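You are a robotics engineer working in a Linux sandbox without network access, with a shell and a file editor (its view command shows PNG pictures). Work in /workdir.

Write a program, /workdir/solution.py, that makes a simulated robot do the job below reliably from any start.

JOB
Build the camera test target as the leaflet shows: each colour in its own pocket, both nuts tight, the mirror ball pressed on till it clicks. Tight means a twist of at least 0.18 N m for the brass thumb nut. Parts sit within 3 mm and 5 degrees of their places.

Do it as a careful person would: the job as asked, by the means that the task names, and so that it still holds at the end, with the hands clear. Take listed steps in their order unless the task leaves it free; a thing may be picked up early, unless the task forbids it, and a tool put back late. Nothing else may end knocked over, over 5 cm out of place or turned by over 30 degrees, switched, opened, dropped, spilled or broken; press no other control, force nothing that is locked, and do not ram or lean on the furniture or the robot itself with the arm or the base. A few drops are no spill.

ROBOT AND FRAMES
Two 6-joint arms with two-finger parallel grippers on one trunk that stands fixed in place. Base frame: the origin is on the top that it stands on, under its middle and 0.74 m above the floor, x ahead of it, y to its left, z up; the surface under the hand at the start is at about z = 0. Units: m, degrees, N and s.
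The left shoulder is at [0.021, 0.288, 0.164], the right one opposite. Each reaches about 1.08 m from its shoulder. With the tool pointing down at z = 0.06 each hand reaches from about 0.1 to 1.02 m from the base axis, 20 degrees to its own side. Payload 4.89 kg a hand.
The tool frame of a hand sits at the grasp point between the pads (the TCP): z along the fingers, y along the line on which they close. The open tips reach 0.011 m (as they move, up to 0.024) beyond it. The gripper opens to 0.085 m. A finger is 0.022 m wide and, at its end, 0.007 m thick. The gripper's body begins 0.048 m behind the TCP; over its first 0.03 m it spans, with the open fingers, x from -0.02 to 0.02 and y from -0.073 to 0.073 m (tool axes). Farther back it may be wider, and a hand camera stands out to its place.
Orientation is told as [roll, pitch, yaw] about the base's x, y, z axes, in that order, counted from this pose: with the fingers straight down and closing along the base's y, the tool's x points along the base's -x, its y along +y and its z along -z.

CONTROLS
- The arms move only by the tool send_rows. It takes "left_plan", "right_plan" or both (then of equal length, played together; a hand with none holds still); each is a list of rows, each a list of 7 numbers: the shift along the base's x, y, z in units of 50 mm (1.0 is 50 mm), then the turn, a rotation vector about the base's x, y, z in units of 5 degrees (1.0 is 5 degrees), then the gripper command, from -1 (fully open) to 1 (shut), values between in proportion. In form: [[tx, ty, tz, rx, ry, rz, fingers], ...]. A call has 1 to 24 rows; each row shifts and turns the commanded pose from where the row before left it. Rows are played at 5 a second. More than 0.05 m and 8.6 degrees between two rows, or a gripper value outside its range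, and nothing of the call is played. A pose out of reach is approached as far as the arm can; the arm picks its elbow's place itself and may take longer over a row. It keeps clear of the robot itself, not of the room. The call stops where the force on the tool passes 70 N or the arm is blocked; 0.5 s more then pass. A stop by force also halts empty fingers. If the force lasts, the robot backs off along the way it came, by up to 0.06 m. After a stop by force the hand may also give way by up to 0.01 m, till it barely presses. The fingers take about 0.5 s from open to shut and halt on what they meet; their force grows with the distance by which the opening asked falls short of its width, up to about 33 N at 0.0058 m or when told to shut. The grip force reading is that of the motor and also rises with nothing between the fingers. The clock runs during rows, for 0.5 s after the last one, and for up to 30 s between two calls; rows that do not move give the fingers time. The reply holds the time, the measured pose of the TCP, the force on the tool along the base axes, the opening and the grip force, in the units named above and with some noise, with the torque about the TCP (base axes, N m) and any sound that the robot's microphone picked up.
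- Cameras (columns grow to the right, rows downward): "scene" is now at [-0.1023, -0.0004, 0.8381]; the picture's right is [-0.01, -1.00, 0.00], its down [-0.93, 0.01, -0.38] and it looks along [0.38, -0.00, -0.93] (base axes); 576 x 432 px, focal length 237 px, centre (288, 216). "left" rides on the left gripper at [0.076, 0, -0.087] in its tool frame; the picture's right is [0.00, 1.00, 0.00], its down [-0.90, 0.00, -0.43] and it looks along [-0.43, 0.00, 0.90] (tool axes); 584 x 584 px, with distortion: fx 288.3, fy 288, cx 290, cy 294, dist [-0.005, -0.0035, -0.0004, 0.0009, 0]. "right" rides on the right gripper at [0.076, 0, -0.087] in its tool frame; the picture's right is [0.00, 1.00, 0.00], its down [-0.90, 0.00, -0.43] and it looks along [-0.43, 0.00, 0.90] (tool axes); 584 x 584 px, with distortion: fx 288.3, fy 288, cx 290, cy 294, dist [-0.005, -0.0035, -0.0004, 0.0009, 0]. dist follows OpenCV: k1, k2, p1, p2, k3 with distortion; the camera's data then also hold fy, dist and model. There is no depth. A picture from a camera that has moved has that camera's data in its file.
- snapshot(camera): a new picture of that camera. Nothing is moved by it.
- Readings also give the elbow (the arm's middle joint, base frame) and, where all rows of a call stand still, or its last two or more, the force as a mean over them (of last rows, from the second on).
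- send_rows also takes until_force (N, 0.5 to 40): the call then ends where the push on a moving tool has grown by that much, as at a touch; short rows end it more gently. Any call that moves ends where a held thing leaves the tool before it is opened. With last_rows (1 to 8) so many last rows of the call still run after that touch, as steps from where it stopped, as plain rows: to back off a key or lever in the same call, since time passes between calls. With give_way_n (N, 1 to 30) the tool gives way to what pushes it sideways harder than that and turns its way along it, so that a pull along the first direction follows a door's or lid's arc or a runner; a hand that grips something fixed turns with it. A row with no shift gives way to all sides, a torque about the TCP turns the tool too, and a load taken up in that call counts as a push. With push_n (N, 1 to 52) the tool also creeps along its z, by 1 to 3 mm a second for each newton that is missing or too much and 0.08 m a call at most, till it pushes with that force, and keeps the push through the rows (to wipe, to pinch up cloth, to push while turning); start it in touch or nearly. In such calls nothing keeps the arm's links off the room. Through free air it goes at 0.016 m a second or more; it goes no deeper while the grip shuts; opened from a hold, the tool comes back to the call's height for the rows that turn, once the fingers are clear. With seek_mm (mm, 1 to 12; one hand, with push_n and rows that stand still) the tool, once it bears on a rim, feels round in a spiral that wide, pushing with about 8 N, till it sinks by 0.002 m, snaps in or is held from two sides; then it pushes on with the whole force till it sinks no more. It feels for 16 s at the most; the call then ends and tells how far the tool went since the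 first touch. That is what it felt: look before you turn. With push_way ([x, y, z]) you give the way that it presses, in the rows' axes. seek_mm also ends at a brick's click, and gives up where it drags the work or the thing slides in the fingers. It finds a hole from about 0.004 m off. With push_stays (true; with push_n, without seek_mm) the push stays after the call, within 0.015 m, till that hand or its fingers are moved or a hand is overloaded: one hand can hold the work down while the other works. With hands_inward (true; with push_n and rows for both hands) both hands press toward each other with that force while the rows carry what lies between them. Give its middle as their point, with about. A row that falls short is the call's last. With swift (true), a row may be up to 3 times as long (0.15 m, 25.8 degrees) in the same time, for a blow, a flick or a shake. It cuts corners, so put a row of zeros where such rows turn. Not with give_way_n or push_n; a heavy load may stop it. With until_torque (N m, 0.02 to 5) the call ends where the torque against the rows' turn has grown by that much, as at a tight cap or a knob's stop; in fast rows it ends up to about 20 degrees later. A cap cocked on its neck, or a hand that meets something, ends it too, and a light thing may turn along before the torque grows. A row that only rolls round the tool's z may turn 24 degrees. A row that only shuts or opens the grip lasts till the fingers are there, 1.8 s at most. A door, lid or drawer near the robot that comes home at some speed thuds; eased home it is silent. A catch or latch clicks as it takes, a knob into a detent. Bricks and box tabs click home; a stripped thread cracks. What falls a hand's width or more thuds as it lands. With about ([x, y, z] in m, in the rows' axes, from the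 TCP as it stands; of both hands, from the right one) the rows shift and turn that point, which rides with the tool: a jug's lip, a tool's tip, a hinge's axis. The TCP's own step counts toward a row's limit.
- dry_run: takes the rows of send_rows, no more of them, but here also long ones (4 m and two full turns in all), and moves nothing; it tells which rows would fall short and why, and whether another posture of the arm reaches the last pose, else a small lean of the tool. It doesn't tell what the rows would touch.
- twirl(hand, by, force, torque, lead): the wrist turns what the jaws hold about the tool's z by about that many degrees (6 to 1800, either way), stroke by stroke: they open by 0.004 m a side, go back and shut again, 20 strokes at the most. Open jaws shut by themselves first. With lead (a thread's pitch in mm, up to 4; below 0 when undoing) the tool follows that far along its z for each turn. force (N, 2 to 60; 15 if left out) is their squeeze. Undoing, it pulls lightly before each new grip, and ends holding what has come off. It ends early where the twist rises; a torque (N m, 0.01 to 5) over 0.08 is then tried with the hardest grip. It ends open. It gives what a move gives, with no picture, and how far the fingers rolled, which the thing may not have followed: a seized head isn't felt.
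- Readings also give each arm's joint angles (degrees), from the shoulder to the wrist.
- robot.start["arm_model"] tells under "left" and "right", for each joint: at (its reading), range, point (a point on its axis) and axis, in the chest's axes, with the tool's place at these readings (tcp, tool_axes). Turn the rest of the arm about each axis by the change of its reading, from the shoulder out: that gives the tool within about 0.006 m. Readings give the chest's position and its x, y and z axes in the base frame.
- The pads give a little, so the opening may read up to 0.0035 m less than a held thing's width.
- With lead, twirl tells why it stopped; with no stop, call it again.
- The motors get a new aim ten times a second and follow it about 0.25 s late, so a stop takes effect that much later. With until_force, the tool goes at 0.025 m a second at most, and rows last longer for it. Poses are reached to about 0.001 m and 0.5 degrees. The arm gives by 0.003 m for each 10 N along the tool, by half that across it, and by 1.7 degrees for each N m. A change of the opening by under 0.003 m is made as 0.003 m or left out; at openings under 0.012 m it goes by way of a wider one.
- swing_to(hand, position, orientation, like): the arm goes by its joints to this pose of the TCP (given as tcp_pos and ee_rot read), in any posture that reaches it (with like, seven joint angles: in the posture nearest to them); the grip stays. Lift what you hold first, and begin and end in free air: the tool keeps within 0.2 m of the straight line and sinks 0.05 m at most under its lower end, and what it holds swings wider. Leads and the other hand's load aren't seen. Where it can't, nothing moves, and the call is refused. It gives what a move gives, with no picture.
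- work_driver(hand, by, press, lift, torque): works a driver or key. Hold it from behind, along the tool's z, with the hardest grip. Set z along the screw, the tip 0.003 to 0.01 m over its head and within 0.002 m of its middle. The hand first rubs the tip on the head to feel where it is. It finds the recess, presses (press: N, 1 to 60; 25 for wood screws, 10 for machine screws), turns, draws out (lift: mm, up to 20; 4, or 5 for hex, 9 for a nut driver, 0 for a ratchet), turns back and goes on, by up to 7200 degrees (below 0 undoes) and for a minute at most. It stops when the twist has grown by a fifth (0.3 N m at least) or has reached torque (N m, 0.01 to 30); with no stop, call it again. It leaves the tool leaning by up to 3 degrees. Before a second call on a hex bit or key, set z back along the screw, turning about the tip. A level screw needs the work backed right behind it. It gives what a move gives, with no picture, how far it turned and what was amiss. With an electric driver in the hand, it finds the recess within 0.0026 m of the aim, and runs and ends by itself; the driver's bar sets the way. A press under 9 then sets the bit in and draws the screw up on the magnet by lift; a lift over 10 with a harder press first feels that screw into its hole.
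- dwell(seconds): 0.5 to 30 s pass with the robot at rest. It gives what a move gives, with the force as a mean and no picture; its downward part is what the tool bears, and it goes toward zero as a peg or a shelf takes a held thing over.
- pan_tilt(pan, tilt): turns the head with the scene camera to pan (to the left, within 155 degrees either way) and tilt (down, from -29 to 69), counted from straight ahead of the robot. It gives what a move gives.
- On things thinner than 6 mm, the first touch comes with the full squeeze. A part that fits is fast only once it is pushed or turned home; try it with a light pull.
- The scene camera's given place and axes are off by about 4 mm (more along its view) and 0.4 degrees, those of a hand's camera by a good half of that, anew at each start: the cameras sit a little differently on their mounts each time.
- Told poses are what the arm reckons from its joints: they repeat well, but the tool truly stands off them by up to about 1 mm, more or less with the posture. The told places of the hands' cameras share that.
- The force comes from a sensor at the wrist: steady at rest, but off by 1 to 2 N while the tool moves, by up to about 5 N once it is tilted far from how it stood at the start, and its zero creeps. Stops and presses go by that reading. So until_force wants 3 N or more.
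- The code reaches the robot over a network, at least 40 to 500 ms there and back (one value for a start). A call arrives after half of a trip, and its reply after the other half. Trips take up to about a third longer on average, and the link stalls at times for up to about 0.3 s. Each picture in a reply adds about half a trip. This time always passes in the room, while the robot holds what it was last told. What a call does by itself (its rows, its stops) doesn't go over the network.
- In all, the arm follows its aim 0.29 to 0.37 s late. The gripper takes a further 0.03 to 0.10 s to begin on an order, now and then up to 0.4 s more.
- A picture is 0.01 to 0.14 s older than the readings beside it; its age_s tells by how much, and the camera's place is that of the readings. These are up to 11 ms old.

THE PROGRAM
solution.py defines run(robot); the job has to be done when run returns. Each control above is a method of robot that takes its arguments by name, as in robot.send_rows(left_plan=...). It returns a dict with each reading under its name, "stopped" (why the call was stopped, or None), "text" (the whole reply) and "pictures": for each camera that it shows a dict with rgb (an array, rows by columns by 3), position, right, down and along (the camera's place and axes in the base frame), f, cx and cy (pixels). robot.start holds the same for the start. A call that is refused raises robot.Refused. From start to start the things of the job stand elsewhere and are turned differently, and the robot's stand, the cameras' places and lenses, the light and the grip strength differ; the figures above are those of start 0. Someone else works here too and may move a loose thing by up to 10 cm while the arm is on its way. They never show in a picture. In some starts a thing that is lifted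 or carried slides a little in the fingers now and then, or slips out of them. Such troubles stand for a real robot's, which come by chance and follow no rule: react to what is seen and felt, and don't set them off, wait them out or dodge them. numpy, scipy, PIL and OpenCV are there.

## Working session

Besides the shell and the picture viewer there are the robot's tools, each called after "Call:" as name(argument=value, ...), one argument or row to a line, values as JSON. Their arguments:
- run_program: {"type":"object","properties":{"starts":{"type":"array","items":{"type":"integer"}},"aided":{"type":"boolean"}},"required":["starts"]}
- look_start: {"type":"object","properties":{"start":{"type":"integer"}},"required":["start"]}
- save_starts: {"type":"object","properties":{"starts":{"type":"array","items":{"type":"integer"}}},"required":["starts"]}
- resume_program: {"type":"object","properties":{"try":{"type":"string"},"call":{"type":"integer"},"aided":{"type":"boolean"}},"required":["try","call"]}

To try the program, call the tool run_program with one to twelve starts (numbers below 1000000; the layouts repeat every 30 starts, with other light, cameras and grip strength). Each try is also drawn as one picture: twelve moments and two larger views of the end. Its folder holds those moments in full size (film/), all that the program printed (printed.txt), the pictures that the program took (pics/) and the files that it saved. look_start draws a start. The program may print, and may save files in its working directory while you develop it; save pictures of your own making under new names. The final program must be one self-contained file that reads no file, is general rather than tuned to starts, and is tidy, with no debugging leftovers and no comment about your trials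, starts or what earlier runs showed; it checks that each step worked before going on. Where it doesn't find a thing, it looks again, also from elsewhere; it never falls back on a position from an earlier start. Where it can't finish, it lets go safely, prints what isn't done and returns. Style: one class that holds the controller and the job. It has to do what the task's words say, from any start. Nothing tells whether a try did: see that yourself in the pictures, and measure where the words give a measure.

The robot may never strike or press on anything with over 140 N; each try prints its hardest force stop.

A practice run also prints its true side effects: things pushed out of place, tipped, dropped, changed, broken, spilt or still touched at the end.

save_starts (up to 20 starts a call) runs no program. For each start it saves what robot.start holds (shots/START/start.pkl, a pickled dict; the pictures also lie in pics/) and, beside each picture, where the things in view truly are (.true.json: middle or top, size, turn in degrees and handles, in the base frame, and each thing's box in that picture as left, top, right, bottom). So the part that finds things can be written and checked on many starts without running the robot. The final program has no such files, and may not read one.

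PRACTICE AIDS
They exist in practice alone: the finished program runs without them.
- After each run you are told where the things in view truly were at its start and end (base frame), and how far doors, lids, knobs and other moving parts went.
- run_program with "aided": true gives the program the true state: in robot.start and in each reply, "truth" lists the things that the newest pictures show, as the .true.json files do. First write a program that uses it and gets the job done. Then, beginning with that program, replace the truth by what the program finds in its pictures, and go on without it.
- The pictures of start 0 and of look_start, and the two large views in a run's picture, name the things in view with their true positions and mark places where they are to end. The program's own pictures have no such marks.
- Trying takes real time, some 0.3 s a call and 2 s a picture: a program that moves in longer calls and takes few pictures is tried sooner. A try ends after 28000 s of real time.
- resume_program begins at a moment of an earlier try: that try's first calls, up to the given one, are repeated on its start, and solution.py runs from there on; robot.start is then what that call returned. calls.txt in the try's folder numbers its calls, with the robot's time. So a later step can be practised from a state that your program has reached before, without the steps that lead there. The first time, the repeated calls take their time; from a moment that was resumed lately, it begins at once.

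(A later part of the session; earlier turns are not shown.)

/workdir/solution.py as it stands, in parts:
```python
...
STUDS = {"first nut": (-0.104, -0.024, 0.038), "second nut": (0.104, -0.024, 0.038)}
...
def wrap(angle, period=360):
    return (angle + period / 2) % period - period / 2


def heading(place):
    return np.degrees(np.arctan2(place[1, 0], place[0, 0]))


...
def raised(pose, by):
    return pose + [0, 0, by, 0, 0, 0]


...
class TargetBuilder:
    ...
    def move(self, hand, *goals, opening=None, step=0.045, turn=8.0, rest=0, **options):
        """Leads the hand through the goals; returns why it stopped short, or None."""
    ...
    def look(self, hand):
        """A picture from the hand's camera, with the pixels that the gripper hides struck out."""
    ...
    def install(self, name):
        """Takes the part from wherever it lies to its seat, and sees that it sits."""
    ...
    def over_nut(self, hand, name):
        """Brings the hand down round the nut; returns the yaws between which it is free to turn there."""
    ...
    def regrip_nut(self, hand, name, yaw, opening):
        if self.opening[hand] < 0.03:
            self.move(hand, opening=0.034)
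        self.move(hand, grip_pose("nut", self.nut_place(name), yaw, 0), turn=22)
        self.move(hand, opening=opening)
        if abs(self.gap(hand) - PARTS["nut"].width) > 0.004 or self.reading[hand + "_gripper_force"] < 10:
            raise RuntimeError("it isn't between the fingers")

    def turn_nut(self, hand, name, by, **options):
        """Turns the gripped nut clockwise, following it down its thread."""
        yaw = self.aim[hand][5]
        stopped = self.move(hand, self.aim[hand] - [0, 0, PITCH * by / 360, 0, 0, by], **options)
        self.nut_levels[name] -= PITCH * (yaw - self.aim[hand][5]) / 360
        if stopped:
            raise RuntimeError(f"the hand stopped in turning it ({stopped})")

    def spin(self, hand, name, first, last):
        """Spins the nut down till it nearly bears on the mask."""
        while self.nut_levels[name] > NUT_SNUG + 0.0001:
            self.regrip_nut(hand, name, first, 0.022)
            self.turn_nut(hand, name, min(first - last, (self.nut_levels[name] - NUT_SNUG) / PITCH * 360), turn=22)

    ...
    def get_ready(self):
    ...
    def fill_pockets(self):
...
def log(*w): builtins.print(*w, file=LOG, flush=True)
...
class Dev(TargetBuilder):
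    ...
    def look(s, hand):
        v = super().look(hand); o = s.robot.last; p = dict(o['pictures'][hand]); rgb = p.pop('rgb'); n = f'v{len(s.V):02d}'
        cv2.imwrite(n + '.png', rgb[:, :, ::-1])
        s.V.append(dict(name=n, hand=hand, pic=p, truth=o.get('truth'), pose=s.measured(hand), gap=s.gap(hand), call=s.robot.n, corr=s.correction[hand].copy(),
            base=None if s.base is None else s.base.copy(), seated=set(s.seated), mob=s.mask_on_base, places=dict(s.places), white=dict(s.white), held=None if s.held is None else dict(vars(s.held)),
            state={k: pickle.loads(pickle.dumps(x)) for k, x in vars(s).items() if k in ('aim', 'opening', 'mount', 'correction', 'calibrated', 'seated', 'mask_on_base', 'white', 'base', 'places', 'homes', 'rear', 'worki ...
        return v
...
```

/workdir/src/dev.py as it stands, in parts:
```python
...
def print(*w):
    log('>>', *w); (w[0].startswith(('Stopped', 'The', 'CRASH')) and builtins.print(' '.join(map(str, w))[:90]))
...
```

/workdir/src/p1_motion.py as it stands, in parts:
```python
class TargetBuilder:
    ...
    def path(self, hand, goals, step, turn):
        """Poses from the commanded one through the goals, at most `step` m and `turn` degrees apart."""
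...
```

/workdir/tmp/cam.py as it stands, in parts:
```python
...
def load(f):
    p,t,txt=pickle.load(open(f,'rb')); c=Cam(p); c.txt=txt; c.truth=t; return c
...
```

```bash
cd /workdir && cat src/p2_sight.py; cat src/dev.py src/build.py
```

```text
    # ---------------------------------------------------------------- seeing

    @staticmethod
    def camera_frame(picture):
        left, _, right = np.linalg.svd(np.array([picture["right"], picture["down"], picture["along"]], float).T)
        place = frame(picture["position"])
        place[:3, :3] = left @ right
        return place

    def look(self, hand):
        """A picture from the hand's camera, with the pixels that the gripper hides struck out."""
        picture = self.robot.snapshot(camera=hand)["pictures"][hand]
        told = self.camera_frame(picture)
        view = SimpleNamespace(
            hand=hand, told=told, tool=told @ inverse(self.mount[hand]),
            image=cv2.GaussianBlur(picture["rgb"].astype(np.float32), (0, 0), 0.7),
            focal=np.array([picture["f"], picture.get("fy", picture["f"])]),
            centre=np.array([picture["cx"], picture["cy"]]), lens=picture.get("dist", [0.0] * 5),
            free=np.zeros(picture["rgb"].shape[:2], np.uint8))
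        view.free[6:-6, 6:-6] = 1
        margin = 3 if hand in self.calibrated else 12
        for box in gripper_boxes(self.gap(hand))[:-3]:
            self.strike_out(view, carried(view.tool, corners(box)), margin)
        return view

    def strike_out(self, view, points, margin):
        inside = carried(inverse(self.camera(view)), points)
        pixels = inside[:, :2] / np.maximum(inside[:, 2:], 0.005) * view.focal + view.centre
        hull = cv2.convexHull(np.round(pixels).astype(np.int32))
        cv2.fillConvexPoly(view.free, hull, 0)
        cv2.polylines(view.free, [hull], True, 0, 2 * margin)

    def camera(self, view):
        return view.told @ self.correction[view.hand]

    @staticmethod
    def project(view, camera, points):
        inside = (points - camera[:3, 3]) @ camera[:3, :3]
        depth = np.maximum(inside[..., 2], 1e-3)
        x, y = np.clip(inside[..., 0] / depth, -2, 2), np.clip(inside[..., 1] / depth, -2, 2)
        k1, k2, p1, p2, k3 = view.lens
        r2 = x * x + y * y
        gain = 1 + r2 * (k1 + r2 * (k2 + r2 * k3))
        bent = [x * gain + 2 * p1 * x * y + p2 * (r2 + 2 * x * x), y * gain + p1 * (r2 + 2 * y * y) + 2 * p2 * x * y]
        return np.stack(bent, -1) * view.focal + view.centre

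    @staticmethod
    def sample(image, pixels, interpolation=cv2.INTER_LINEAR):
        maps = pixels.reshape(len(pixels), -1, 2).astype(np.float32)
        return cv2.remap(image, maps, None, interpolation).reshape(pixels.shape[:-1] + image.shape[2:])

    def colour_at(self, view, points):
        """The median colour at those of the points that the view shows; None if it shows under half of them."""
        pixels = self.project(view, self.camera(view), points)
        shown = self.sample(view.free, pixels, cv2.INTER_NEAREST) > 0
        return np.median(self.sample(view.image, pixels)[shown], 0) if shown.mean() > 0.5 else None

    def visible_edges(self, view, camera, kind, place):
        """The outline's points that the view can show, in the part's frame, their pixels and picture normals."""
        eye = carried(inverse(place), camera[:3, 3])
        outline = OUTLINES[kind](eye) if kind in OUTLINES else self.outline(kind)
        outline = outline[((eye - outline[:, :3]) * outline[:, 6:9]).sum(1) >= 0]
        pixels = self.project(view, camera, carried(place, outline[:, :3]))
        along = self.project(view, camera, carried(place, outline[:, :3] + 1e-4 * outline[:, 3:6])) - pixels
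        along /= np.linalg.norm(along, axis=1, keepdims=True) + 1e-12
        shown = self.sample(view.free, pixels, cv2.INTER_NEAREST) > 0
        return outline[shown], pixels[shown], np.c_[-along[:, 1], along[:, 0]][shown], shown.mean()

    def edge_offsets(self, view, pixels, normals, reach):
        """How far along each normal the picture's edge lies, and how plain it is."""
        steps = np.arange(-reach - 2, reach + 2.01, 0.25)
        across = np.array([-1.5, 0, 1.5])[:, None] * np.c_[normals[:, 1], -normals[:, 0]][:, None, None]
        profile = self.sample(view.image, pixels[:, None, None] + steps[:, None, None] * normals[:, None, None] + across)
        profile = profile.mean(2)
        slope = np.linalg.norm(profile[:, 4:] - profile[:, :-4], axis=-1)
        steps = steps[2:-2]
        before, at, after = slope[:, :-2], slope[:, 1:-1], slope[:, 2:]
        merit = ((at >= before) & (at > after)) * np.sqrt(at) * np.exp(-0.5 * (steps[1:-1] / reach) ** 2)
        best = np.arange(len(pixels)), merit.argmax(1)
        shift = (before - after)[best] / (2 * (before - 2 * at + after)[best] - 1e-6)
        strength = at[best] * (merit[best] > 0)
        return steps[1:-1][best[1]] + 0.25 * np.clip(shift, -1, 1), strength ** 2 / (strength ** 2 + 36)

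    def agreement(self, view, kind, place):
        """How well the picture's edges run along the outline (1 at best), and the share of it in view."""
        outline, pixels, normals, share = self.visible_edges(view, self.camera(view), kind, place)
        if len(outline) < 6:
            return 0.0, 0.0
        offsets, plain = self.edge_offsets(view, pixels, normals, 1.5)
        tangents = np.c_[normals[:, 1], -normals[:, 0]]
        across, along = (((self.sample(view.image, pixels + way) - self.sample(view.image, pixels - way)) ** 2).sum(1)
                         for way in (normals, tangents))
        return float(np.mean((across - along) / (across + along + 60) * np.exp(-0.5 * (offsets / 1.2) ** 2))), share

    def fit(self, views, kind, place, spread, reaches=(4, 2.5, 1.5, 1.5), pivot=None, calibrate=False):
        """Moves the place till the part's outline lies on the pictures' edges.

        `spread` tells how far the place may be off along and about the axes of `pivot`. With `calibrate`
        the camera's seat on the hand is fitted as well, and each view may be off by a little.
        """
        pivot = place if pivot is None else pivot
        from_pivot = inverse(pivot) @ place
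        hand = views[0].hand
        spread = np.r_[spread, [0.003, 0.003, 0.005] + [0.006] * 3 + [0.0001] * 3 * len(views) if calibrate else []]

        def unpack(scaled):
            x = scaled * spread
            cameras = [self.camera(view) for view in views]
            if calibrate:
                seat = frame(x[6:9], x[9:12])
                cameras = [frame(shift) @ camera @ seat for shift, camera in zip(x[12:].reshape(-1, 3), cameras)]
            return pivot @ frame(x[:3], x[3:6]) @ from_pivot, cameras

        def errors(scaled, found, reach):
            where, cameras = unpack(scaled)
            misses = [((self.project(view, cameras[k], carried(where, points)) - pixels) * normals).sum(1) / reach * weight
                      for k, view, points, pixels, normals, weight in found]
            return np.concatenate(misses)

        scaled = np.zeros(len(spread))
        for reach in reaches:
            where, cameras = unpack(scaled)
            found = []
            for k, view in enumerate(views):
                outline, pixels, normals, _ = self.visible_edges(view, cameras[k], kind, where)
                used = (outline[:, 9] == 0) | (reach < 2)
                if used.any():
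                    offsets, plain = self.edge_offsets(view, pixels[used], normals[used], reach)
                    found.append((k, view, outline[used, :3], pixels[used] + offsets[:, None] * normals[used],
                                  normals[used], plain))
            if not found:
                break
            start, misses = scaled, errors(scaled, found, reach)
            slopes = np.array([errors(start + nudge, found, reach) - misses for nudge in 1e-3 * np.eye(len(start))]).T / 1e-3
            for _ in range(8):
                weights = 2 / (1 + ((misses + slopes @ (scaled - start)) / 0.3) ** 2)
                normal = slopes.T * weights
                scaled = np.linalg.solve(normal @ slopes + np.eye(len(start)), normal @ (slopes @ start - misses))
        if calibrate:
            x = scaled * spread
            self.correction[hand] = self.correction[hand] @ frame(x[6:9], x[9:12])
        return unpack(scaled)[0]

    def edge_field(self, views, grid, level):
        """Edge directions (as doubled angles) on a level plane, as all the views agree on them."""
        points = np.dstack([*grid, np.full(grid[0].shape, level)])
        total, count = 0, 0
        for view in views:
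            pixels = self.project(view, self.camera(view), points)
            flat = self.sample(view.image, pixels)
            dx, dy = (cv2.Sobel(flat, cv2.CV_32F, *order, scale=0.25) for order in ((1, 0), (0, 1)))
            xx, yy, xy = (cv2.GaussianBlur((a * b).sum(2), (0, 0), 0.6) for a, b in ((dx, dx), (dy, dy), (dx, dy)))
            shown = self.sample(view.free, pixels, cv2.INTER_NEAREST)
            total = total + np.dstack([xx - yy, 2 * xy]) * (shown / (xx + yy + 150))[..., None]
            count = count + shown
        return (total / np.maximum(count, 1)[..., None]).astype(np.float32)

    def candidates(self, views, kind, area, count):
        """The level places in the area (x from, x to, y from, y to) that the part's outline suits best."""
        part, cell = PARTS[kind], 0.0015
        outline = self.outline(kind)
        outline = outline[(outline[:, 2] >= part.face) | (kind == "base")]
        levels = np.round(outline[:, 2], 2)
        pad = int(np.hypot(outline[:, 0], outline[:, 1]).max() / cell) + 2
        xs, ys = (np.arange(low - pad * cell, high + pad * cell, cell) for low, high in (area[:2], area[2:]))
        best = np.zeros((len(ys) - 2 * pad, len(xs) - 2 * pad, 3), np.float32)
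        for foot in part.feet:
            layers = [(layer, self.edge_field(views, np.meshgrid(xs, ys), foot + np.median(layer[:, 2])))
                      for layer in (outline[levels == level] for level in np.unique(levels))]
            for yaw in np.radians(np.arange(0, part.period or 1, part.yaw_step)):
                score = 0
                for layer, field in layers:
                    turned = placed_outline(frame(turn=(0, 0, yaw)), layer)
                    column, row = (np.round(turned[:, :2] / cell).astype(int) + pad).T
                    doubled = 2 * np.arctan2(turned[:, 4], turned[:, 3])
                    pattern = np.zeros((2 * pad + 1, 2 * pad + 1, 2), np.float32)
                    np.add.at(pattern, (row, column), -np.c_[np.cos(doubled), np.sin(doubled)] / len(outline))
                    score = score + cv2.matchTemplate(field, pattern, cv2.TM_CCORR)
                better = score > best[..., 0]
                best[better] = np.c_[score[better], np.tile((foot, yaw), (better.sum(), 1))]
        places, score = [], best[..., 0].copy()
        while len(places) < count and score.max() > 0.15:
            row, column = np.unravel_index(score.argmax(), score.shape)
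            places.append(frame((xs[column + pad], ys[row + pad], best[row, column, 1]), (0, 0, best[row, column, 2])))
            cv2.circle(score, (int(column), int(row)), 10, 0, -1)
        return places

    def sparkle(self, view, place):
        """How busy the picture is, in both directions, where the middle of the mirror ball would show."""
        camera = self.camera(view)
        grid = np.stack(np.meshgrid(*[np.linspace(-0.012, 0.012, 13)] * 2), -1)
        points = carried(place, (0, 0, BALL_HEIGHT)) + grid @ camera[:3, :2].T
        patch = np.log(self.sample(view.image, self.project(view, camera, points)) + 20)
        busy = min(np.minimum(np.abs(np.diff(patch.mean(2), axis=axis)), 0.25).mean() for axis in (0, 1))
        return min(busy / 0.1, 1.0)

    def rating(self, views, kind, place):
        """The agreement over the views that show a fair share of the part."""
        scores, shares = np.array([self.agreement(view, kind, place) for view in views]).T
        shares = shares * (shares > 0.3)
        if kind == "ball":
            scores = scores * [self.sparkle(view, place) for view in views]
        return float(scores @ shares / max(shares.sum(), 0.3))

    def outline(self, kind):
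        if kind != "base":
            return PARTS[kind].outline
        plate = rectangle((0, 0, PLATE_TOP), 0.236, 0.18, 0.006)
        edges = [star((x, 0.063, PLATE_TOP)) for x in (-0.062, 0.062)]
        if self.mask_on_base is not None:
            return np.vstack(edges + [plate[plate[:, 1] > 0.04], placed_outline(self.mask_on_base, PARTS["mask"].outline)])
        return np.vstack(edges + [plate] + [rectangle((x, y, PLATE_TOP), 0.038, 0.038, 0.007)
                                            for name, (x, y, _) in POCKETS.items() if name not in self.seated])



import pickle, traceback, builtins
np.set_printoptions(precision=1, suppress=True, linewidth=200)
LOG = open('log.txt', 'w')
def log(*w): builtins.print(*w, file=LOG, flush=True)
def print(*w):
    log('>>', *w); (w[0].startswith(('Stopped', 'The', 'CRASH')) and builtins.print(' '.join(map(str, w))[:90]))
class Tap:
    def __init__(s, r): s.r = r; s.start = r.start; s.Refused = r.Refused; s.last = None; s.n = 0
    def __getattr__(s, n):
        def f(**k):
            s.n += 1
            o = getattr(s.r, n)(**k)
            if n == 'snapshot': s.last = o
            t = o['text']
            if 'heard' in t: log('      HEARD', s.n, [l for l in t.split('\n') if 'heard' in l])
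            if o.get('stopped') and 'changed by as much' not in o['stopped']: log('      STOP', s.n, o['stopped'][:110])
            if 'seek_mm' in k: log('      SEEK', [l for l in t.split('\n') if 'went' in l])
            return o
        return f
def rel(a, b):
    d = inverse(a) @ b; return np.r_[d[:3, 3] * 1e3, np.degrees(cv2.Rodrigues(d[:3, :3])[0].ravel())]
def xyz(p): return np.r_[p[:3, 3] * 1e3, heading(p), tilt(p)]
class Dev(TargetBuilder):
    V = []
    EXTRA = True
    def note(s, *w):
        if w[0] == 'spot': w = (*w[:-1], xyz(w[-1]), 'az %.0f' % np.degrees(np.arctan2(w[-1][1, 2], w[-1][0, 2])), s.truth(s.cur, w[1] / 1e3))
        if w[0] in ('closed', 'lifted'):
            if not (s.EXTRA and s.robot.start.get('truth')): return
            s.look(s.working); w = (' ', w[0], xyz(tool_frame(s.measured(s.working)) @ s.held.place), s.truth(s.held.name))
        log(f"   [{s.robot.n} {s.reading['time_s']:.0f}s v{len(s.V)-1}]", *w)
    def look(s, hand):
        v = super().look(hand); o = s.robot.last; p = dict(o['pictures'][hand]); rgb = p.pop('rgb'); n = f'v{len(s.V):02d}'
        cv2.imwrite(n + '.png', rgb[:, :, ::-1])
        s.V.append(dict(name=n, hand=hand, pic=p, truth=o.get('truth'), pose=s.measured(hand), gap=s.gap(hand), call=s.robot.n, corr=s.correction[hand].copy(),
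            base=None if s.base is None else s.base.copy(), seated=set(s.seated), mob=s.mask_on_base, places=dict(s.places), white=dict(s.white), held=None if s.held is None else dict(vars(s.held)),
            state={k: pickle.loads(pickle.dumps(x)) for k, x in vars(s).items() if k in ('aim', 'opening', 'mount', 'correction', 'calibrated', 'seated', 'mask_on_base', 'white', 'base', 'places', 'homes', 'rear', 'working', 'held', 'nut_levels', 'spoilt')}))
        return v
    def search(s, h, n, y): s.cur = n; return super().search(h, n, y)
    def truth(s, name, near=None):
        k = {'nut': 'nut', 'ball': 'ball', 'mask': 'window'}.get(kind_of(name), name)
        T = [t for t in s.robot.last.get('truth') or [] if k in t['name']]
        if len(T) > 1: T = [min(T, key=lambda t: np.linalg.norm(t['centre'][:2] - (s.aim[s.working] if near is None else near)[:2]))]
        return ' '.join('T(%d %d f%d y%d t%d)' % (round(t['centre'][0] * 1e3), round(t['centre'][1] * 1e3), round(t['foot_top_z'][0] * 1e3), t['yaw'], t['tilt']) for t in T)
    def calibrate(s, h):
        super().calibrate(h); s.note('cal', h, rel(np.eye(4), s.correction[h]), xyz(s.base))
    def note_parts(s, v, a, k):
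        super().note_parts(v, a, k); s.note('found', {n.split()[0]: xyz(p).round().astype(int).tolist()[:4] for n, p in s.places.items() if kind_of(n) == k})
    def pick(s, h, n):
        super().pick(h, n); s.note('picked', n, h, xyz(s.held.source), 'pose', s.held.pose[4:], s.gap(h))
    def follow_held(s, v):
        a = s.held.place; v0 = SimpleNamespace(**vars(v)); v0.free = v.free.copy()
        try: super().follow_held(v)
        finally: s.note('  held', rel(a, s.held.place), 'r%.2f' % s.rating([v0], s.held.kind, v.tool @ s.held.place), xyz(v.tool @ s.held.place), s.truth(s.held.name)); s.hv = v; s.b0 = s.base
    def line_up(s, h, n):
        g = super().line_up(h, n); s.note('  base', rel(s.b0, s.base), '%.2f %.2f' % s.agreement(s.hv, 'base', s.base), 'goal', g[3:]); s.goal = g; return g
    def above_seat(s, h, n):
        z = super().above_seat(h, n)
        if getattr(s, 'zn', 0) != s.robot.n: s.note('  above %.1f' % (z * 1e3), 'err', (s.measured(h) - s.goal) * [1e3, 1e3, 1e3, 1, 1, 1], 'F', s.reading[h + '_contact_force']); s.zn = s.robot.n
        return z
    def locate(s, *a, **k):
        s.lastfit = super().locate(*a, **k); s.lastkind = a[1]; return s.lastfit
    def sits(s, n, v):
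        r = super().sits(n, v); p = s.lastfit
        s.note('  sits', n, r, rel(s.base @ frame(SEATS[n]), p), 'r%.2f' % s.rating(v, s.lastkind, p), s.truth(n))
        return r
def run(robot):
    j = Dev(Tap(robot))
    try: j.build()
    except Exception: log(traceback.format_exc()); print('CRASH')
    pickle.dump(Dev.V, open('views.pkl', 'wb'))
import glob,sys
s=''.join(open(f).read() for f in sorted(glob.glob('/workdir/src/p*.py')))
if 'final' not in sys.argv: s+=open('/workdir/src/dev.py').read()
for a in sys.argv[1:]:
    if a.endswith('.py'): s+=open(a).read()
open('/workdir/solution.py','w').write(s); compile(s,'s','exec')
```

```bash
cd /workdir && cat src/p3_find.py
```

```text
    # ---------------------------------------------------------------- finding

    def look_at(self, hand, point, choices, distance):
        """A picture of the point, with the first of the hand's orientations that is safe and in reach."""
        self.work_with(hand)
        opening, cloud = self.opening[hand], self.obstacles()
        hull = np.vstack([corners(box) for box in gripper_boxes(opening)])

        def risk(pose):
            lowness = 1000 * max(0.05 - carried(tool_frame(pose), hull)[:, 2].min(), 0)
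            return round((self.rear_risk(pose, opening) + lowness) / 5 + self.strain(hand, pose) / 20
                         + self.crowding(raised(pose, -0.005), opening, cloud))

        poses = [self.view_pose(hand, point, angles, distance) for angles in choices]
        wrists = np.array([carried(tool_frame(pose), WRIST) for pose in poses])
        risks = np.array([risk(pose) for pose in poses], float)
        for _ in range(min(len(poses), 30)):
            best = risks.argmin()
            if self.route(hand, poses[best], 0.14) is not None:
                self.travel(hand, poses[best])
                return self.look(hand)
            risks += 0.6 * (np.linalg.norm(wrists - wrists[best], axis=1) < 0.06)
            risks[best] = np.inf
        raise RuntimeError("no place to look from")

    def look_down(self, hand, point, yaw, distance=0.22):
        choices = [(0, lean, turn) for lean in (0, 10, 20, 30) for turn in (yaw, 0, -45 * SIDE[hand], -90 * SIDE[hand])]
        return self.look_at(hand, point, choices, distance)

    def look_aslant(self, hand, point, slant, eyes, distance=0.21):
        """A picture along a line about `slant` degrees from the plumb line, and from the lines to the other eyes."""
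        others = self.obstacles() - point
        others = others[(others[:, 2] > 0) & (np.linalg.norm(others[:, :2], axis=1) > 0.027)]

        def cost(angles):
            pose = self.view_pose(hand, point, angles, distance)
            ray = tool_frame(pose)[:3, :3] @ CLEAR_RAY
            alike = sum(max(1.2 * slant - angle_between(ray, point - eye), 0) for eye in eyes)
            hidden = 2000 * max(0.018 - np.linalg.norm(np.cross(others, ray), axis=1).min(initial=1), 0)
            return (abs(angle_between(ray, (0, 0, -1)) - slant) + alike + hidden + self.strain(hand, pose)
                    + abs(angles[2] - self.aim[hand][5]) / 20)

        low, high = YAW_RANGE[hand]
        choices = itertools.product(range(-45, 46, 15), range(-30, 46, 15), range(low + 25, high - 20, 30))
        return self.look_at(hand, point, sorted(choices, key=cost)[:150], distance)

    def look_round(self, hand, point, slant, count, eyes=(), distance=0.21):
        views = []
        for _ in range(count):
            views.append(self.look_aslant(hand, point, slant, [*eyes, *(view.told[:3, 3] for view in views)], distance))
        return views

    def surveys(self, hand, y):
        """Pairs of pictures from high up, each with the area that it covers: first near y, then farther off."""
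        side = SIDE[hand]
        middles = [side * np.clip(side * y, -0.1, 0.21)] + sorted((0.21 * side, 0, -0.18 * side), key=lambda m: abs(m - y))
        for count, middle in enumerate(middles):
            x, height = (0.32, 0.32) if count % 2 == 0 else (0.29, 0.29)
            views = []
            for across in sorted((middle - 0.09, middle + 0.09), key=lambda value: abs(value - self.aim[hand][1])):
                self.travel(hand, np.array([x + 0.04 * (side * across > 0.25) * (count % 2), across, height, 0, 0, 0]))
                views.append(self.look(hand))
            yield views, (0.07, self.rear + 0.08, middle - 0.33, middle + 0.33)

    def set_base(self, place):
        self.base = levelled(place)
        self.base[2, 3] = 0
        self.rear = max(self.rear, carried(place, corners([(-0.118, 0.118), (-0.09, 0.09), (0,)]))[:, 0].max() + 0.025)

    def search_base(self, hand):
        for views, area in self.surveys(hand, 0.08 * SIDE[hand]):
            for shown in (views, views[1:]):
                places = [self.fit(shown, "base", place, (0.005, 0.005, 0.004, 0.002, 0.002, 0.03))
                          for place in self.candidates(shown, "base", area, 3)]
                ratings = [self.rating(shown, "base", place) for place in places]
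                if max(ratings, default=0) > PARTS["base"].plain:
                    return self.set_base(places[np.argmax(ratings)])
        raise RuntimeError("the base isn't to be seen")

    def calibrate(self, hand):
        """Finds how the camera really sits on the hand, from five pictures of the base."""
        for attempt in range(3):
            if self.base is None or attempt:
                self.search_base(hand)
            middle = carried(self.base, (0, 0, PLATE_TOP))
            views = [self.look_at(hand, middle, [np.multiply(angles, share) for share in (1, 0.7, 0.4)], distance)
                     for angles, distance in (((0, 0, 0), 0.22), ((0, 0, 70), 0.24), ((25, 0, 0), 0.24),
                                              ((-25, 0, 0), 0.24), ((0, 0, -70), 0.20))]
            place = self.fit(views, "base", self.base, (0.005, 0.005, 0, 0, 0, 0.02), (10, 8, 5, 3, 2, 1.5, 1.5),
                             calibrate=True)
            if min(self.rating([view], "base", place) for view in views) > 0.6:
                labels = carried(place, corners([(-0.0815, -0.0425, 0.0425, 0.0815), (0.0435, 0.0825), (PLATE_TOP,)]))
                whites = [self.colour_at(view, labels) for view in views]
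                self.white[hand] = np.median([white for white in whites if white is not None], 0)
                self.calibrated.add(hand)
                return self.set_base(place)
            self.correction[hand] = np.eye(4)
        raise RuntimeError("the pictures of the base don't agree")

    def base_in(self, views):
        """Follows the base in these pictures; False if it isn't near where it was."""
        place = self.fit(views, "base", self.base, (0.003, 0.003, 0.0003, 0.001, 0.001, 0.02), (6, 4, 2.5, 1.5, 1.5))
        found = min(self.rating([view], "base", place) for view in views) > PARTS["base"].plain
        if found:
            self.set_base(place)
        return found

    def look_at_base(self, hand, both_sides=False, toward=(0, 0)):
        """Pictures of the base, aimed half way from its middle toward the given point of it."""
        for _ in range(3):
            middle = carried(self.base, (toward[0] / 2, toward[1] / 2, PLATE_TOP))
            if both_sides:
                views = [self.look_at(hand, middle, [(roll, 0, 0), (roll / 2, 0, 0), (0, 0, 3 * roll)], 0.22)
                         for roll in (-22, 22)]
            else:
                views = [self.look_down(hand, middle, np.clip(self.aim[hand][5], -70, 70))]
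            if self.base_in(views):
                return views
            self.search_base(hand)
        raise RuntimeError("the base isn't plain to see")

    def locate(self, views, shape, place):
        """The part's place near this one: level, unless it is toppled or the pictures plainly show it cocked."""
        part, reaches = PARTS[kind_of(shape)], (6, 4, 2.5, 1.5)
        cock = 0.005 / part.radius
        if tilt(place) > 5:
            pivot = frame(middle_of(kind_of(shape), place))
            return self.fit(views, shape, place, (0.003, 0.003, 0.002, cock / 4, cock / 4, 0.08), reaches, pivot)
        places = [self.fit(views, shape, levelled(place), (0.003, 0.003, 0.002, cock / 20, cock / 20, 0.08), reaches)]
        for x, y in ((cock, 0), (-cock, 0), (0, cock), (0, -cock)):
            guess = levelled(place) @ frame((0, 0, 0.003), (x, y, 0))
            places.append(self.fit(views, shape, guess, (0.004, 0.004, 0.004, cock, cock, 0.08), reaches))
        if shape == "nut":
            flipped = places[0] @ frame((0, 0, 2 * part.middle), (np.pi, 0, 0))
            places.append(self.fit(views, shape, flipped, (0.003, 0.003, 0.004, cock / 20, cock / 20, 0.08), reaches))
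        ratings = [self.rating(views, shape, place) * (0.8 if 0 < count < 5 else 1) for count, place in enumerate(places)]
        return places[np.argmax(ratings)]

    def top_colour(self, views, kind, place):
        """The colour of the part's top, from the view with the least glare."""
        part = PARTS[kind]
        ring = carried(place, circle((0, 0, part.face), 0.008 if kind == "nut" else 0.011, 12)[:, :3])
        if toppled(place):
            ring = circle(middle_of(kind, place), 0.006, 12)[:, :3]
        colours = [colour / self.white[view.hand] for view in views
                   for colour in [self.colour_at(view, ring)] if colour is not None]
        return min(colours, key=np.sum, default=np.zeros(3))

    def off_colour(self, name, views, place):
        """How far the colour at this place is from the named part's, allowing for sheen and shade; under 1 it may be that."""
        kind = kind_of(name)
        if kind not in ("block", "nut"):
            return 0.0
        colour = self.top_colour(views, kind, place) + 0.001
        if kind == "nut":
            return 0.0 if colour[0] > 1.5 * colour[2] else 2.0
        sheens = np.arange(0, 0.35, 0.05)
        models = np.add(COLOURS[name], sheens[:, None])
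        shades = np.minimum(colour.sum() / models.sum(1), 1)
        distances = np.linalg.norm(np.sqrt(colour / shades[:, None]) - np.sqrt(models), axis=1)
        return (distances / 0.35 + 1.2 * sheens - 0.3 * np.log(shades)).min()

    def misfit(self, name, views, place):
        """How little the thing at this place looks like the named part; under 1 it may be that part."""
        kind = kind_of(name)
        doubts = (1 - self.rating(views, kind, place)) / (1 - PARTS[kind].plain), self.off_colour(name, views, place)
        return max(doubts) if max(doubts) > 1 else 0.3 * doubts[0] + 0.7 * doubts[1]

    def is_free(self, kind, place):
        """Whether a loose part can lie there: not inside the base, nor where one of its kind is built in."""
        x, y, z = carried(inverse(self.base), place[:3, 3])
        if kind != "ball" and abs(x) < 0.105 and abs(y) < 0.08 and z < 0.005:
            return False
        return all(np.hypot(x - SEATS[name][0], y - SEATS[name][1]) > 0.012 for name in self.seated if kind_of(name) == kind)

    def sightings(self, views, area, kind):
        """The free places in the area at which the pictures show the most of an upright part of this kind."""
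        places = [self.fit(views, kind, place, (0.004, 0.004, 0.004, 0.01, 0.01, 0.1))
                  for place in self.candidates(views, kind, area, 4 if kind == "mask" else 20)]
        distinct = []
        for place in sorted(places, key=lambda place: -self.rating(views, kind, place)):
            if self.is_free(kind, place) and all(apart(place, other) > 0.02 for other in distinct):
                distinct.append(place)
        return distinct

    def note_parts(self, views, area, kind):
        """Notes where the loose parts of one kind stand in these pictures."""
        names = [name for name in SEATS if kind_of(name) == kind and name not in self.seated]
        distinct = self.sightings(views, area, kind)
        misfits = np.minimum([[self.misfit(name, views, place) for place in distinct] for name in names], 1)
        stayed = [[name in self.places and apart(place, self.places[name]) < 0.01 for place in distinct] for name in names]
        for row, column in zip(*linear_sum_assignment((misfits - 0.2 * np.array(stayed)).reshape(len(names), -1))):
            name, place = names[row], distinct[column]
            in_all = all(self.agreement(view, kind, place)[1] > 0.8 for view in views)
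            if misfits[row, column] < 1 and (in_all or name not in self.places):
                self.places[name] = place
                self.homes.setdefault(name, place)

    def colour_spots(self, views, area, name):
        """The points in the area at which the pictures agree best on a small patch of the part's colour."""
        xs, ys = np.arange(*area[:2], 0.002), np.arange(*area[2:], 0.002)
        levels = np.arange(0.008, 0.05, 0.005)
        wanted, scores = np.array(COLOURS[name]), []
        for level in levels:
            points = np.dstack([*np.meshgrid(xs, ys), np.full((len(ys), len(xs)), level)])
            alike, count = 1, 0
            for view in views:
                pixels = self.project(view, self.camera(view), points)
                colour = self.sample(view.image, pixels) / self.white[view.hand] + 0.01
                hue = np.linalg.norm(colour / colour.sum(2, keepdims=True) - wanted / wanted.sum(), axis=2) / 0.1
                brightness = np.log(colour.sum(2) / wanted.sum()) / (0.5 if kind_of(name) == "block" else 1.5)
                shown = self.sample(view.free, pixels, cv2.INTER_NEAREST) > 0
                alike, count = np.minimum(alike, np.where(shown, np.exp(-hue ** 2 - brightness ** 2), 1)), count + shown
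            alike = alike * count / len(views)
            scores.append(cv2.GaussianBlur(alike, (0, 0), 4) - cv2.GaussianBlur(alike, (0, 0), 12))
        score, spots = np.max(scores, 0), []
        while len(spots) < 8 and score.max() > 0.06:
            row, column = np.unravel_index(score.argmax(), score.shape)
            spots.append(np.array([xs[column], ys[row], levels[np.argmax(scores, 0)[row, column]]]))
            cv2.circle(score, (int(column), int(row)), 12, 0, -1)
        return spots

    def resting_place(self, views, kind, middle, yaw):
        """Of all the ways in which a part can rest with its middle near this point, the one that the pictures show."""
        part = PARTS[kind]
        turns = [(yaw + turn, 0, 0) for turn in (range(0, 90, 18) if kind == "block" else [0])]
        turns += [(azimuth, rest, (yaw - azimuth) * (kind == "mask")) for rest in part.rests
                  for azimuth in (range(0, 360, 24) if rest < 180 else [0])]
        places = []
        for turn in turns:
            guess = frame(middle, Rotation.from_euler("ZYZ", turn, degrees=True).as_rotvec()) @ frame((0, 0, -part.middle))
            cock = 0.15 if turn[1] % 180 else 0.01
            pivot = frame(middle, (0, 0, np.radians(turn[0])))
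            places.append(self.fit(views, kind, guess, (0.004, 0.004, 0.005, cock / 3, cock, 0.2), (8, 5, 3, 2, 1.5), pivot))
        return max(places, key=lambda place: self.rating(views, kind, place) + 0.04 * (tilt(place) < 2))

    def suspects(self, views, area, name):
        """The places in the area at which the part may rest, likeliest first."""
        kind = kind_of(name)
        others = [middle_of(kind_of(other), place) for other, place in self.known_places().items()]

        def is_new(point):
            return all(np.linalg.norm(point - other) > 0.015 for other in others)

        sighted = sorted(self.sightings(views, area, kind), key=lambda place: self.misfit(name, views, place))
        guesses = [(middle_of(kind, place), heading(place)) for place in sighted if is_new(middle_of(kind, place))][:3]
        if name in COLOURS:
            guesses += [(spot, 0) for spot in self.colour_spots(views, area, name) if is_new(spot)][:4]
        places = [self.resting_place(views, kind, *guess) for guess in guesses]
        return sorted((place for place in places if is_new(middle_of(kind, place))),
                      key=lambda place: self.misfit(name, views, place))

    def examine(self, hand, name, spot):
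        """Looks at the spot from three sides, and notes the part's place if it rests near there."""
        try:
            views = self.look_round(hand, spot, 35, 3, distance=0.25 if name == "mask" else 0.21)
        except RuntimeError as trouble:
            print(f"{name}: {trouble}")
            return
        for place in self.suspects(views, np.repeat(spot[:2], 2) + [-0.03, 0.03, -0.03, 0.03], name)[:1]:
            self.note("spot", spot * 1e3, "%.2f" % self.misfit(name, views, place), place)
            if self.misfit(name, views, place) < 1 and self.rating(views, kind_of(name), place) > 0.4:
                self.places[name] = place
                self.homes.setdefault(name, place)

    def search(self, hand, name, y):
        """Finds a part that has been dropped or moved, in whatever way it now rests."""
        kind, tried = kind_of(name), []
        for views, area in self.surveys(hand, y):
            self.base_in(views)
            self.note_parts(views, area, kind)
            self.places.pop(name, None)
            for place in self.suspects(views, area, name)[:2]:
                spot = middle_of(kind, place)
                if all(np.linalg.norm(spot - other) > 0.01 for other in tried):
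                    tried.append(spot)
                    self.examine(hand, name, spot)
                    if name in self.places:
                        return
        raise RuntimeError("it isn't to be seen within reach")
```

```bash
cd /workdir && python3 - <<'E'
import pickle,sys
sys.path.insert(0,'tmp')
for d in ['018_start6','016_start0','016_start1','015_start0']:
    try: V=pickle.load(open(f'runs/{d}/views.pkl','rb'))
    except Exception as e: print(d,e); continue
    print(d)
    last=None
    for v in V:
        T=v['truth'] or []
        b=[t for t in T if 'target base' in t['name']]
        n=[t for t in T if 'nut' in t['name'] and t['foot_top_z'][0]>.025 and t['foot_top_z'][0]<.04]
        m=[t for t in T if 'window' in t['name']]
        if b and n:
            s=[(round(t['centre'][0],2),t['foot_top_z'][0],(t['yaw']-b[0]['yaw'])%360) for t in n],[t['foot_top_z'] for t in m]
            if s!=last: print(' ',v['name'],s)
            last=s
print(n[0])
E
```

```text
018_start6
  v81 ([(0.29, 0.038, 327.0)], [[0.028, 0.048]])
  v83 ([(0.29, 0.033, 245.0)], [[0.028, 0.048]])
  v88 ([(0.29, 0.033, 245.0), (0.27, 0.038, 349.0)], [[0.028, 0.048]])
  v90 ([(0.29, 0.033, 245.0), (0.27, 0.033, 277.0)], [[0.028, 0.048]])
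  v91 ([(0.29, 0.032, 247.0), (0.27, 0.032, 355.0)], [[0.028, 0.048]])
  v92 ([(0.29, 0.032, 233.0), (0.27, 0.032, 355.0)], [[0.028, 0.048]])
  v93 ([(0.29, 0.032, 193.0), (0.27, 0.032, 312.0)], [[0.028, 0.048]])
  v94 ([(0.29, 0.032, 193.0), (0.27, 0.032, 302.0)], [[0.028, 0.048]])
016_start0
  v111 ([(0.21, 0.038, 12.0)], [[0.028, 0.048]])
  v113 ([(0.21, 0.033, 288.0)], [[0.028, 0.048]])
  v121 ([(0.21, 0.033, 288.0), (0.2, 0.038, 56.0)], [[0.028, 0.048]])
  v123 ([(0.21, 0.033, 288.0), (0.2, 0.033, 359.0)], [[0.028, 0.048]])
  v124 ([(0.21, 0.032, 291.0), (0.2, 0.032, 116.0)], [[0.028, 0.048]])
  v125 ([(0.21, 0.032, 270.0), (0.2, 0.032, 116.0)], [[0.028, 0.048]])
  v126 ([(0.21, 0.032, 241.0), (0.2, 0.032, 357.0)], [[0.028, 0.048]])
  v127 ([(0.21, 0.032, 241.0), (0.2, 0.032, 346.0)], [[0.028, 0.048]])
016_start1
  v77 ([(0.24, 0.038, 0.0)], [[0.028, 0.048]])
  v79 ([(0.24, 0.033, 249.0)], [[0.028, 0.048]])
  v84 ([(0.21, 0.038, 15.0), (0.24, 0.033, 249.0)], [[0.028, 0.048]])
  v86 ([(0.21, 0.033, 280.0), (0.24, 0.033, 249.0)], [[0.028, 0.048]])
  v87 ([(0.21, 0.032, 358.0), (0.24, 0.032, 261.0)], [[0.028, 0.048]])
  v88 ([(0.21, 0.032, 358.0), (0.24, 0.032, 246.0)], [[0.028, 0.048]])
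  v89 ([(0.21, 0.032, 327.0), (0.24, 0.032, 237.0)], [[0.028, 0.048]])
  v90 ([(0.21, 0.032, 319.0), (0.24, 0.032, 236.0)], [[0.028, 0.048]])
015_start0
  v100 ([(0.21, 0.038, 20.0)], [[0.028, 0.048]])
  v101 ([(0.21, 0.032, 168.0)], [[0.028, 0.048]])
  v104 ([(0.21, 0.032, 168.0), (0.2, 0.038, 56.0)], [[0.028, 0.048]])
  v105 ([(0.21, 0.032, 168.0), (0.2, 0.032, 199.0)], [[0.028, 0.048]])
  v106 ([(0.21, 0.032, 287.0), (0.2, 0.032, 93.0)], [[0.028, 0.048]])
  v107 ([(0.21, 0.032, 269.0), (0.2, 0.032, 352.0)], [[0.028, 0.048]])
  v108 ([(0.21, 0.032, 264.0), (0.2, 0.032, 339.0)], [[0.028, 0.048]])
{'name': 'brass thumb nut', 'centre': [0.21, 0.123, 0.04], 'size': [0.026, 0.026, 0.016], 'yaw': 171.0, 'tilt': 0, 'foot_top_z': [0.032, 0.048]}
```

```bash
cd /workdir && cat > tmp/x_tight.py <<'E'

MODE = '@MODE@'
class Dev2(Dev):
    EXTRA = False
    def tr(j, hand='left'):
        j.look(hand); T = j.robot.last['truth']
        n = min([t for t in T if 'nut' in t['name']], key=lambda t: np.linalg.norm(t['centre'][:2] - j.aim[hand][:2]))
        b = [t['yaw'] for t in T if 'target base' in t['name']] or [heading(j.base)]
        return n['foot_top_z'][0], (n['yaw'] - b[0]) % 360, n['tilt'], [t['foot_top_z'] for t in T if 'window' in t['name']]
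    def build(j):
        j.get_ready(); hand = 'left'
        if MODE == 'full': j.fill_pockets()
        if MODE != 'bare': j.install('mask')
        tot, yaw = {}, {}
        def upd(name, expect):
            t = j.tr(); d = yaw[name] - t[1]; d = expect + wrap(d - expect); tot[name] += d; yaw[name] = t[1]; return tot[name], t
        for name in STUDS:
            j.install(name); j.nut_levels[name] = .038
            span = j.over_nut(hand, name); t = j.tr(); log('NUT', name, t); tot[name] = 0; yaw[name] = t[1]
            j.spin(hand, name, *span); log('NUT spun', upd(name, 1890))
            j.move(hand, opening=0.036); j.move(hand, raised(j.aim[hand], 0.04))
        for rnd in range(4):
            for name in STUDS:
                span = j.over_nut(hand, name)
                j.regrip_nut(hand, name, span[0], 0); rest = j.reading[hand + '_torque'][2]; tw = []
                while j.aim[hand][5] > span[1] + 3:
                    j.turn_nut(hand, name, 15 if not tw or tw[-1] < .06 else 7, rest=1); tw.append(round(j.reading[hand + '_torque'][2] - rest, 2))
                log('NUT', name, tw, upd(name, 80))
                j.move(hand, opening=0.036); j.move(hand, raised(j.aim[hand], 0.04))
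        for name in STUDS:
            span = j.over_nut(hand, name)
            j.regrip_nut(hand, name, span[1] + 30, 0); rest = j.reading[hand + '_torque'][2]; tw = []
            for k in range(14):
                j.turn_nut(hand, name, -5, rest=1); tw.append(round(j.reading[hand + '_torque'][2] - rest, 2))
            log('NUT undo', name, tw, upd(name, -40))
            j.move(hand, opening=0.036); j.move(hand, raised(j.aim[hand], 0.04))
Dev = Dev2
E
sed "s/@MODE@/bare/" tmp/x_tight.py > tmp/x_t1.py && python3 src/build.py tmp/x_t1.py && tail -3 solution.py
```

```text
            log('NUT undo', name, tw, upd(name, -40))
            j.move(hand, opening=0.036); j.move(hand, raised(j.aim[hand], 0.04))
Dev = Dev2
```

Call:
run_program(
  starts=[1],
  aided=true,
)

```text
start 1: the program ran to its end; ended at 636 s after 383 calls; force stops 0; side effects: tg nut0 is still touched; picture: runs/026_start1/film.png
truly, at the start (base frame, m): target base middle [0.251, -0.023, 0.02], turned -98.0 degrees; red block middle [0.289, -0.332, 0.013], turned 104.0 degrees; green block middle [0.35, -0.384, 0.013], turned -86.0 degrees; blue block middle [0.258, -0.238, 0.013], turned -86.0 degrees; white block middle [0.344, -0.308, 0.013], turned -86.0 degrees; grey block middle [0.27, -0.39, 0.013], turned -86.0 degrees; yellow block middle [0.338, -0.232, 0.013], turned -86.0 degrees; window mask middle [0.353, 0.305, 0.025], turned -94.0 degrees; brass thumb nut middle [0.228, 0.333, 0.012], turned -83.0 degrees; brass thumb nut middle [0.237, 0.263, 0.012], turned -83.0 degrees; mirror ball middle [0.243, 0.188, 0.035], turned -83.0 degrees; target leaflet middle [0.568, -0.023, 0.133], turned -98.0 degrees; yellow t-shirt middle [0.568, -0.42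, 0.036], its own corners (two of the hem, then the upper outer ends) [[0.489, -0.425, 0.005], [0.561, -0.417, 0.005], [0.617, -0.519, 0.005], [0.513, -0.344, 0.005]], the middle of its top edge [0.652, -0.443, 0.009], 20% lying open; blue washing tub middle [0.565, -0.43, 0.043], turned -90.0 degrees; block tray middle [0.304, -0.311, 0.006], turned -86.0 degrees; mask tray middle [0.301, 0.266, 0.008], turned -83.0 degrees
truly, at the end (base frame, m): target base middle [0.261, -0.038, 0.02], turned -102.0 degrees; red block middle [0.289, -0.332, 0.013], turned 104.0 degrees; green block middle [0.35, -0.384, 0.013], turned -86.0 degrees; blue block middle [0.258, -0.238, 0.013], turned -86.0 degrees; white block middle [0.344, -0.308, 0.013], turned -86.0 degrees; grey block middle [0.27, -0.39, 0.013], turned -86.0 degrees; yellow block middle [0.338, -0.232, 0.013], turned -86.0 degrees; window mask middle [0.353, 0.305, 0.025], turned -94.0 degrees; brass thumb nut middle [0.259, 0.069, 0.04], turned -79.0 degrees; brass thumb nut middle [0.215, -0.135, 0.04], turned -102.0 degrees; mask tray middle [0.301, 0.266, 0.008], turned -83.0 degrees; target leaflet middle [0.568, -0.023, 0.133], turned -98.0 degrees; block tray middle [0.304, -0.311, 0.006], turned -86.0 degrees; yellow t-shirt middle [0.568, -0.42, 0.036], its own corners (two of the hem, then the upper outer ends) [[0.489, -0.425, 0.005], [0.561, -0.417, 0.005], [0.617, -0.519, 0.005], [0.513, -0.344, 0.005]], the middle of its top edge [0.652, -0.443, 0.009], 20% lying open; blue washing tub middle [0.565, -0.43, 0.043], turned -90.0 degrees
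CRASH
```

```bash
cd /workdir && tail -42 runs/026_start1/log.txt | cut -c1-260
```

```text
   [38 57s v8] found {'mask': [353, 306, 14, 87]}
   [38 57s v8] found {'first': [228, 332, 4, 0], 'second': [237, 263, 4, 0]}
   [38 57s v8] found {'ball': [242, 188, 3, 0]}
   [60 94s v13] cal right [ 2.6 -0.9  2.5 -0.1 -0.2 -0.1] [252.  -23.6   0.  -97.8   0. ]
   [66 105s v15] found {'blue': [260, -239, 2, 4], 'green': [351, -385, 3, 4], 'red': [291, -333, 3, 15], 'yellow': [340, -233, 3, 5], 'grey': [272, -391, 3, 5], 'white': [345, -309, 4, 4]}
   [81 128s v17] picked first nut left [229.2 333.2   3.9  -0.    0.8] pose [ 25.1 -15.2] 0.0239
   [85 132s v18]   held [-0.2  0.3 -0.   0.  -0.   0. ] r0.62 [241.9  83.   58.9 -14.8   0.2] T(241 83 f59 y-83 t1)
   [85 132s v18]   base [-0.7  0.4 -0.2  0.   0.   0. ] 0.76 0.27 goal [ -0.   25.9 -15. ]
   [88 138s v18]   above -0.2 err [-0.   0.1 -0.  -0.1 -0.1  0. ] F [-0.6, 0.2, -0.1]
      STOP 89 stopped in row 4 (left hand): it sank and bears again, or is held from two sides; the commanded pose is now th
      SEEK ['the left tool went since the first touch: [0.0001, -0.0001, -0.0001]']
   [89 142s v18]   above -0.3 err [ 0.1 -0.  -0.1 -0.1  0.2 -0.4] F [-0.4, -0.9, 0.2]
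   [99 154s v20]   sits first nut True [ 0.2 -0.  -0.1 -0.   0.2 -0. ] r0.67 T(242 83 f38 y-83 t0)
NUT first nut (0.038, 15.0, 0, [[0.015, 0.035]])
NUT spun (1895.0, (0.033, 280.0, 0, [[0.015, 0.035]]))
   [171 286s v25] picked second nut left [237.8 263.3   3.1   0.    0.8] pose [24.9  0. ] 0.0255
   [175 291s v26]   held [-0.   0.2  0.  -0.  -0.  -0. ] r0.59 [ 215.7 -122.7   58.9  -15.1    0.1] T(215 -123 f60 y-98 t1)
   [175 291s v26]   base [-0.6 -0.9 -0.1  0.   0.   0. ] 0.81 0.36 goal [  0.   25.6 -15. ]
   [178 297s v26]   above -1.3 err [-0.5  0.  -1.2 -0.   0.1 -0.1] F [-0.5, -0.5, -0.3]
      STOP 179 stopped in row 4 (left hand): it sank and bears again, or is held from two sides; the commanded pose is now th
      SEEK ['the left tool went since the first touch: [0.0001, -0.0001, -0.0004]']
   [179 303s v26]   above -1.6 err [-0.4 -0.1 -1.6  0.4  0.4  0.4] F [-0.2, 0.6, -0.5]
   [189 315s v28]   sits second nut True [-0.4 -0.3  0.6  0.2  0.7 -0. ] r0.69 T(214 -123 f38 y-96 t0)
NUT second nut (0.038, 2.0, 0, [[0.015, 0.035]])
NUT spun (1896.0, (0.033, 266.0, 0, [[0.015, 0.035]]))
NUT first nut [0.03, 0.02, -0.02, -0.02, 0.0, 0.02, 0.0, 0.05, 0.01, 0.01, 0.01] (2061.0, (0.032, 114.0, 0, [[0.015, 0.035]]))
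NUT second nut [0.01, 0.01, 0.01, 0.01, -0.02, 0.02, 0.01, 0.01, 0.01, -0.04, 0.0] (2062.0, (0.032, 100.0, 0, [[0.015, 0.035]]))
NUT first nut [-0.02, -0.02, -0.02, -0.01, 0.02, 0.14, 0.22, 0.57, 0.4, 0.2, 0.19, 0.03, 0.42, 0.46, 0.32, 0.21] (2160.0, (0.033, 15.0, 0, [[0.015, 0.035]]))
NUT second nut [0.01, 0.02, 0.02, 0.01, 0.0, -0.09, 0.14, 0.17, 0.63, 0.38, 0.3, 0.21, 0.09, -0.02, 0.48] (2163.0, (0.032, 359.0, 0, [[0.015, 0.035]]))
      STOP 383 stopped in row 3 (left hand): the held thing left the tool; the commanded pose is now the measured one
Traceback (most recent call last):
  File "solution.py", line 1491, in run
    try: j.build()
         ~~~~~~~^^
  File "solution.py", line 1520, in build
    j.turn_nut(hand, name, 15 if not tw or tw[-1] < .06 else 7, rest=1); tw.append(round(j.reading[hand + '_torque'][2] - rest, 2))
    ~~~~~~~~~~^^^^^^^^^^^^^^^^^^^^^^^^^^^^^^^^^^^^^^^^^^^^^^^^^^^^^^^^^
  File "solution.py", line 1308, in turn_nut
    raise RuntimeError(f"the hand stopped in turning it ({stopped})")
RuntimeError: the hand stopped in turning it (stopped in row 3 (left hand): the held thing left the tool; the commanded pose is now the measured one)

>> CRASH
```

```bash
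cd /workdir && python3 - <<'E'
s=open('tmp/x_tight.py').read()
s=s.replace("""                while j.aim[hand][5] > span[1] + 3:
                    j.turn_nut(hand, name, 15 if not tw or tw[-1] < .06 else 7, rest=1); tw.append(round(j.reading[hand + '_torque'][2] - rest, 2))
""","""                while j.aim[hand][5] > span[1] + 3:
                    try: j.turn_nut(hand, name, 15 if not tw or tw[-1] < .06 else 7, rest=1)
                    except RuntimeError: break
                    tw.append(round(j.reading[hand + '_torque'][2] - rest, 2))
                    if len(tw) > 3 and max(tw[:-2]) > .5 and tw[-1] < tw[-2] < tw[-3]: break
""").replace("""                j.turn_nut(hand, name, -5, rest=1); tw""","""                j.move(hand, j.aim[hand] + [0, 0, 0, 0, 0, 5], rest=1); tw""")
open('tmp/x_tight.py','w').write(s)
E
sed "s/@MODE@/full/" tmp/x_tight.py > tmp/x_t1.py && python3 src/build.py tmp/x_t1.py
```

```text
(no output)
```

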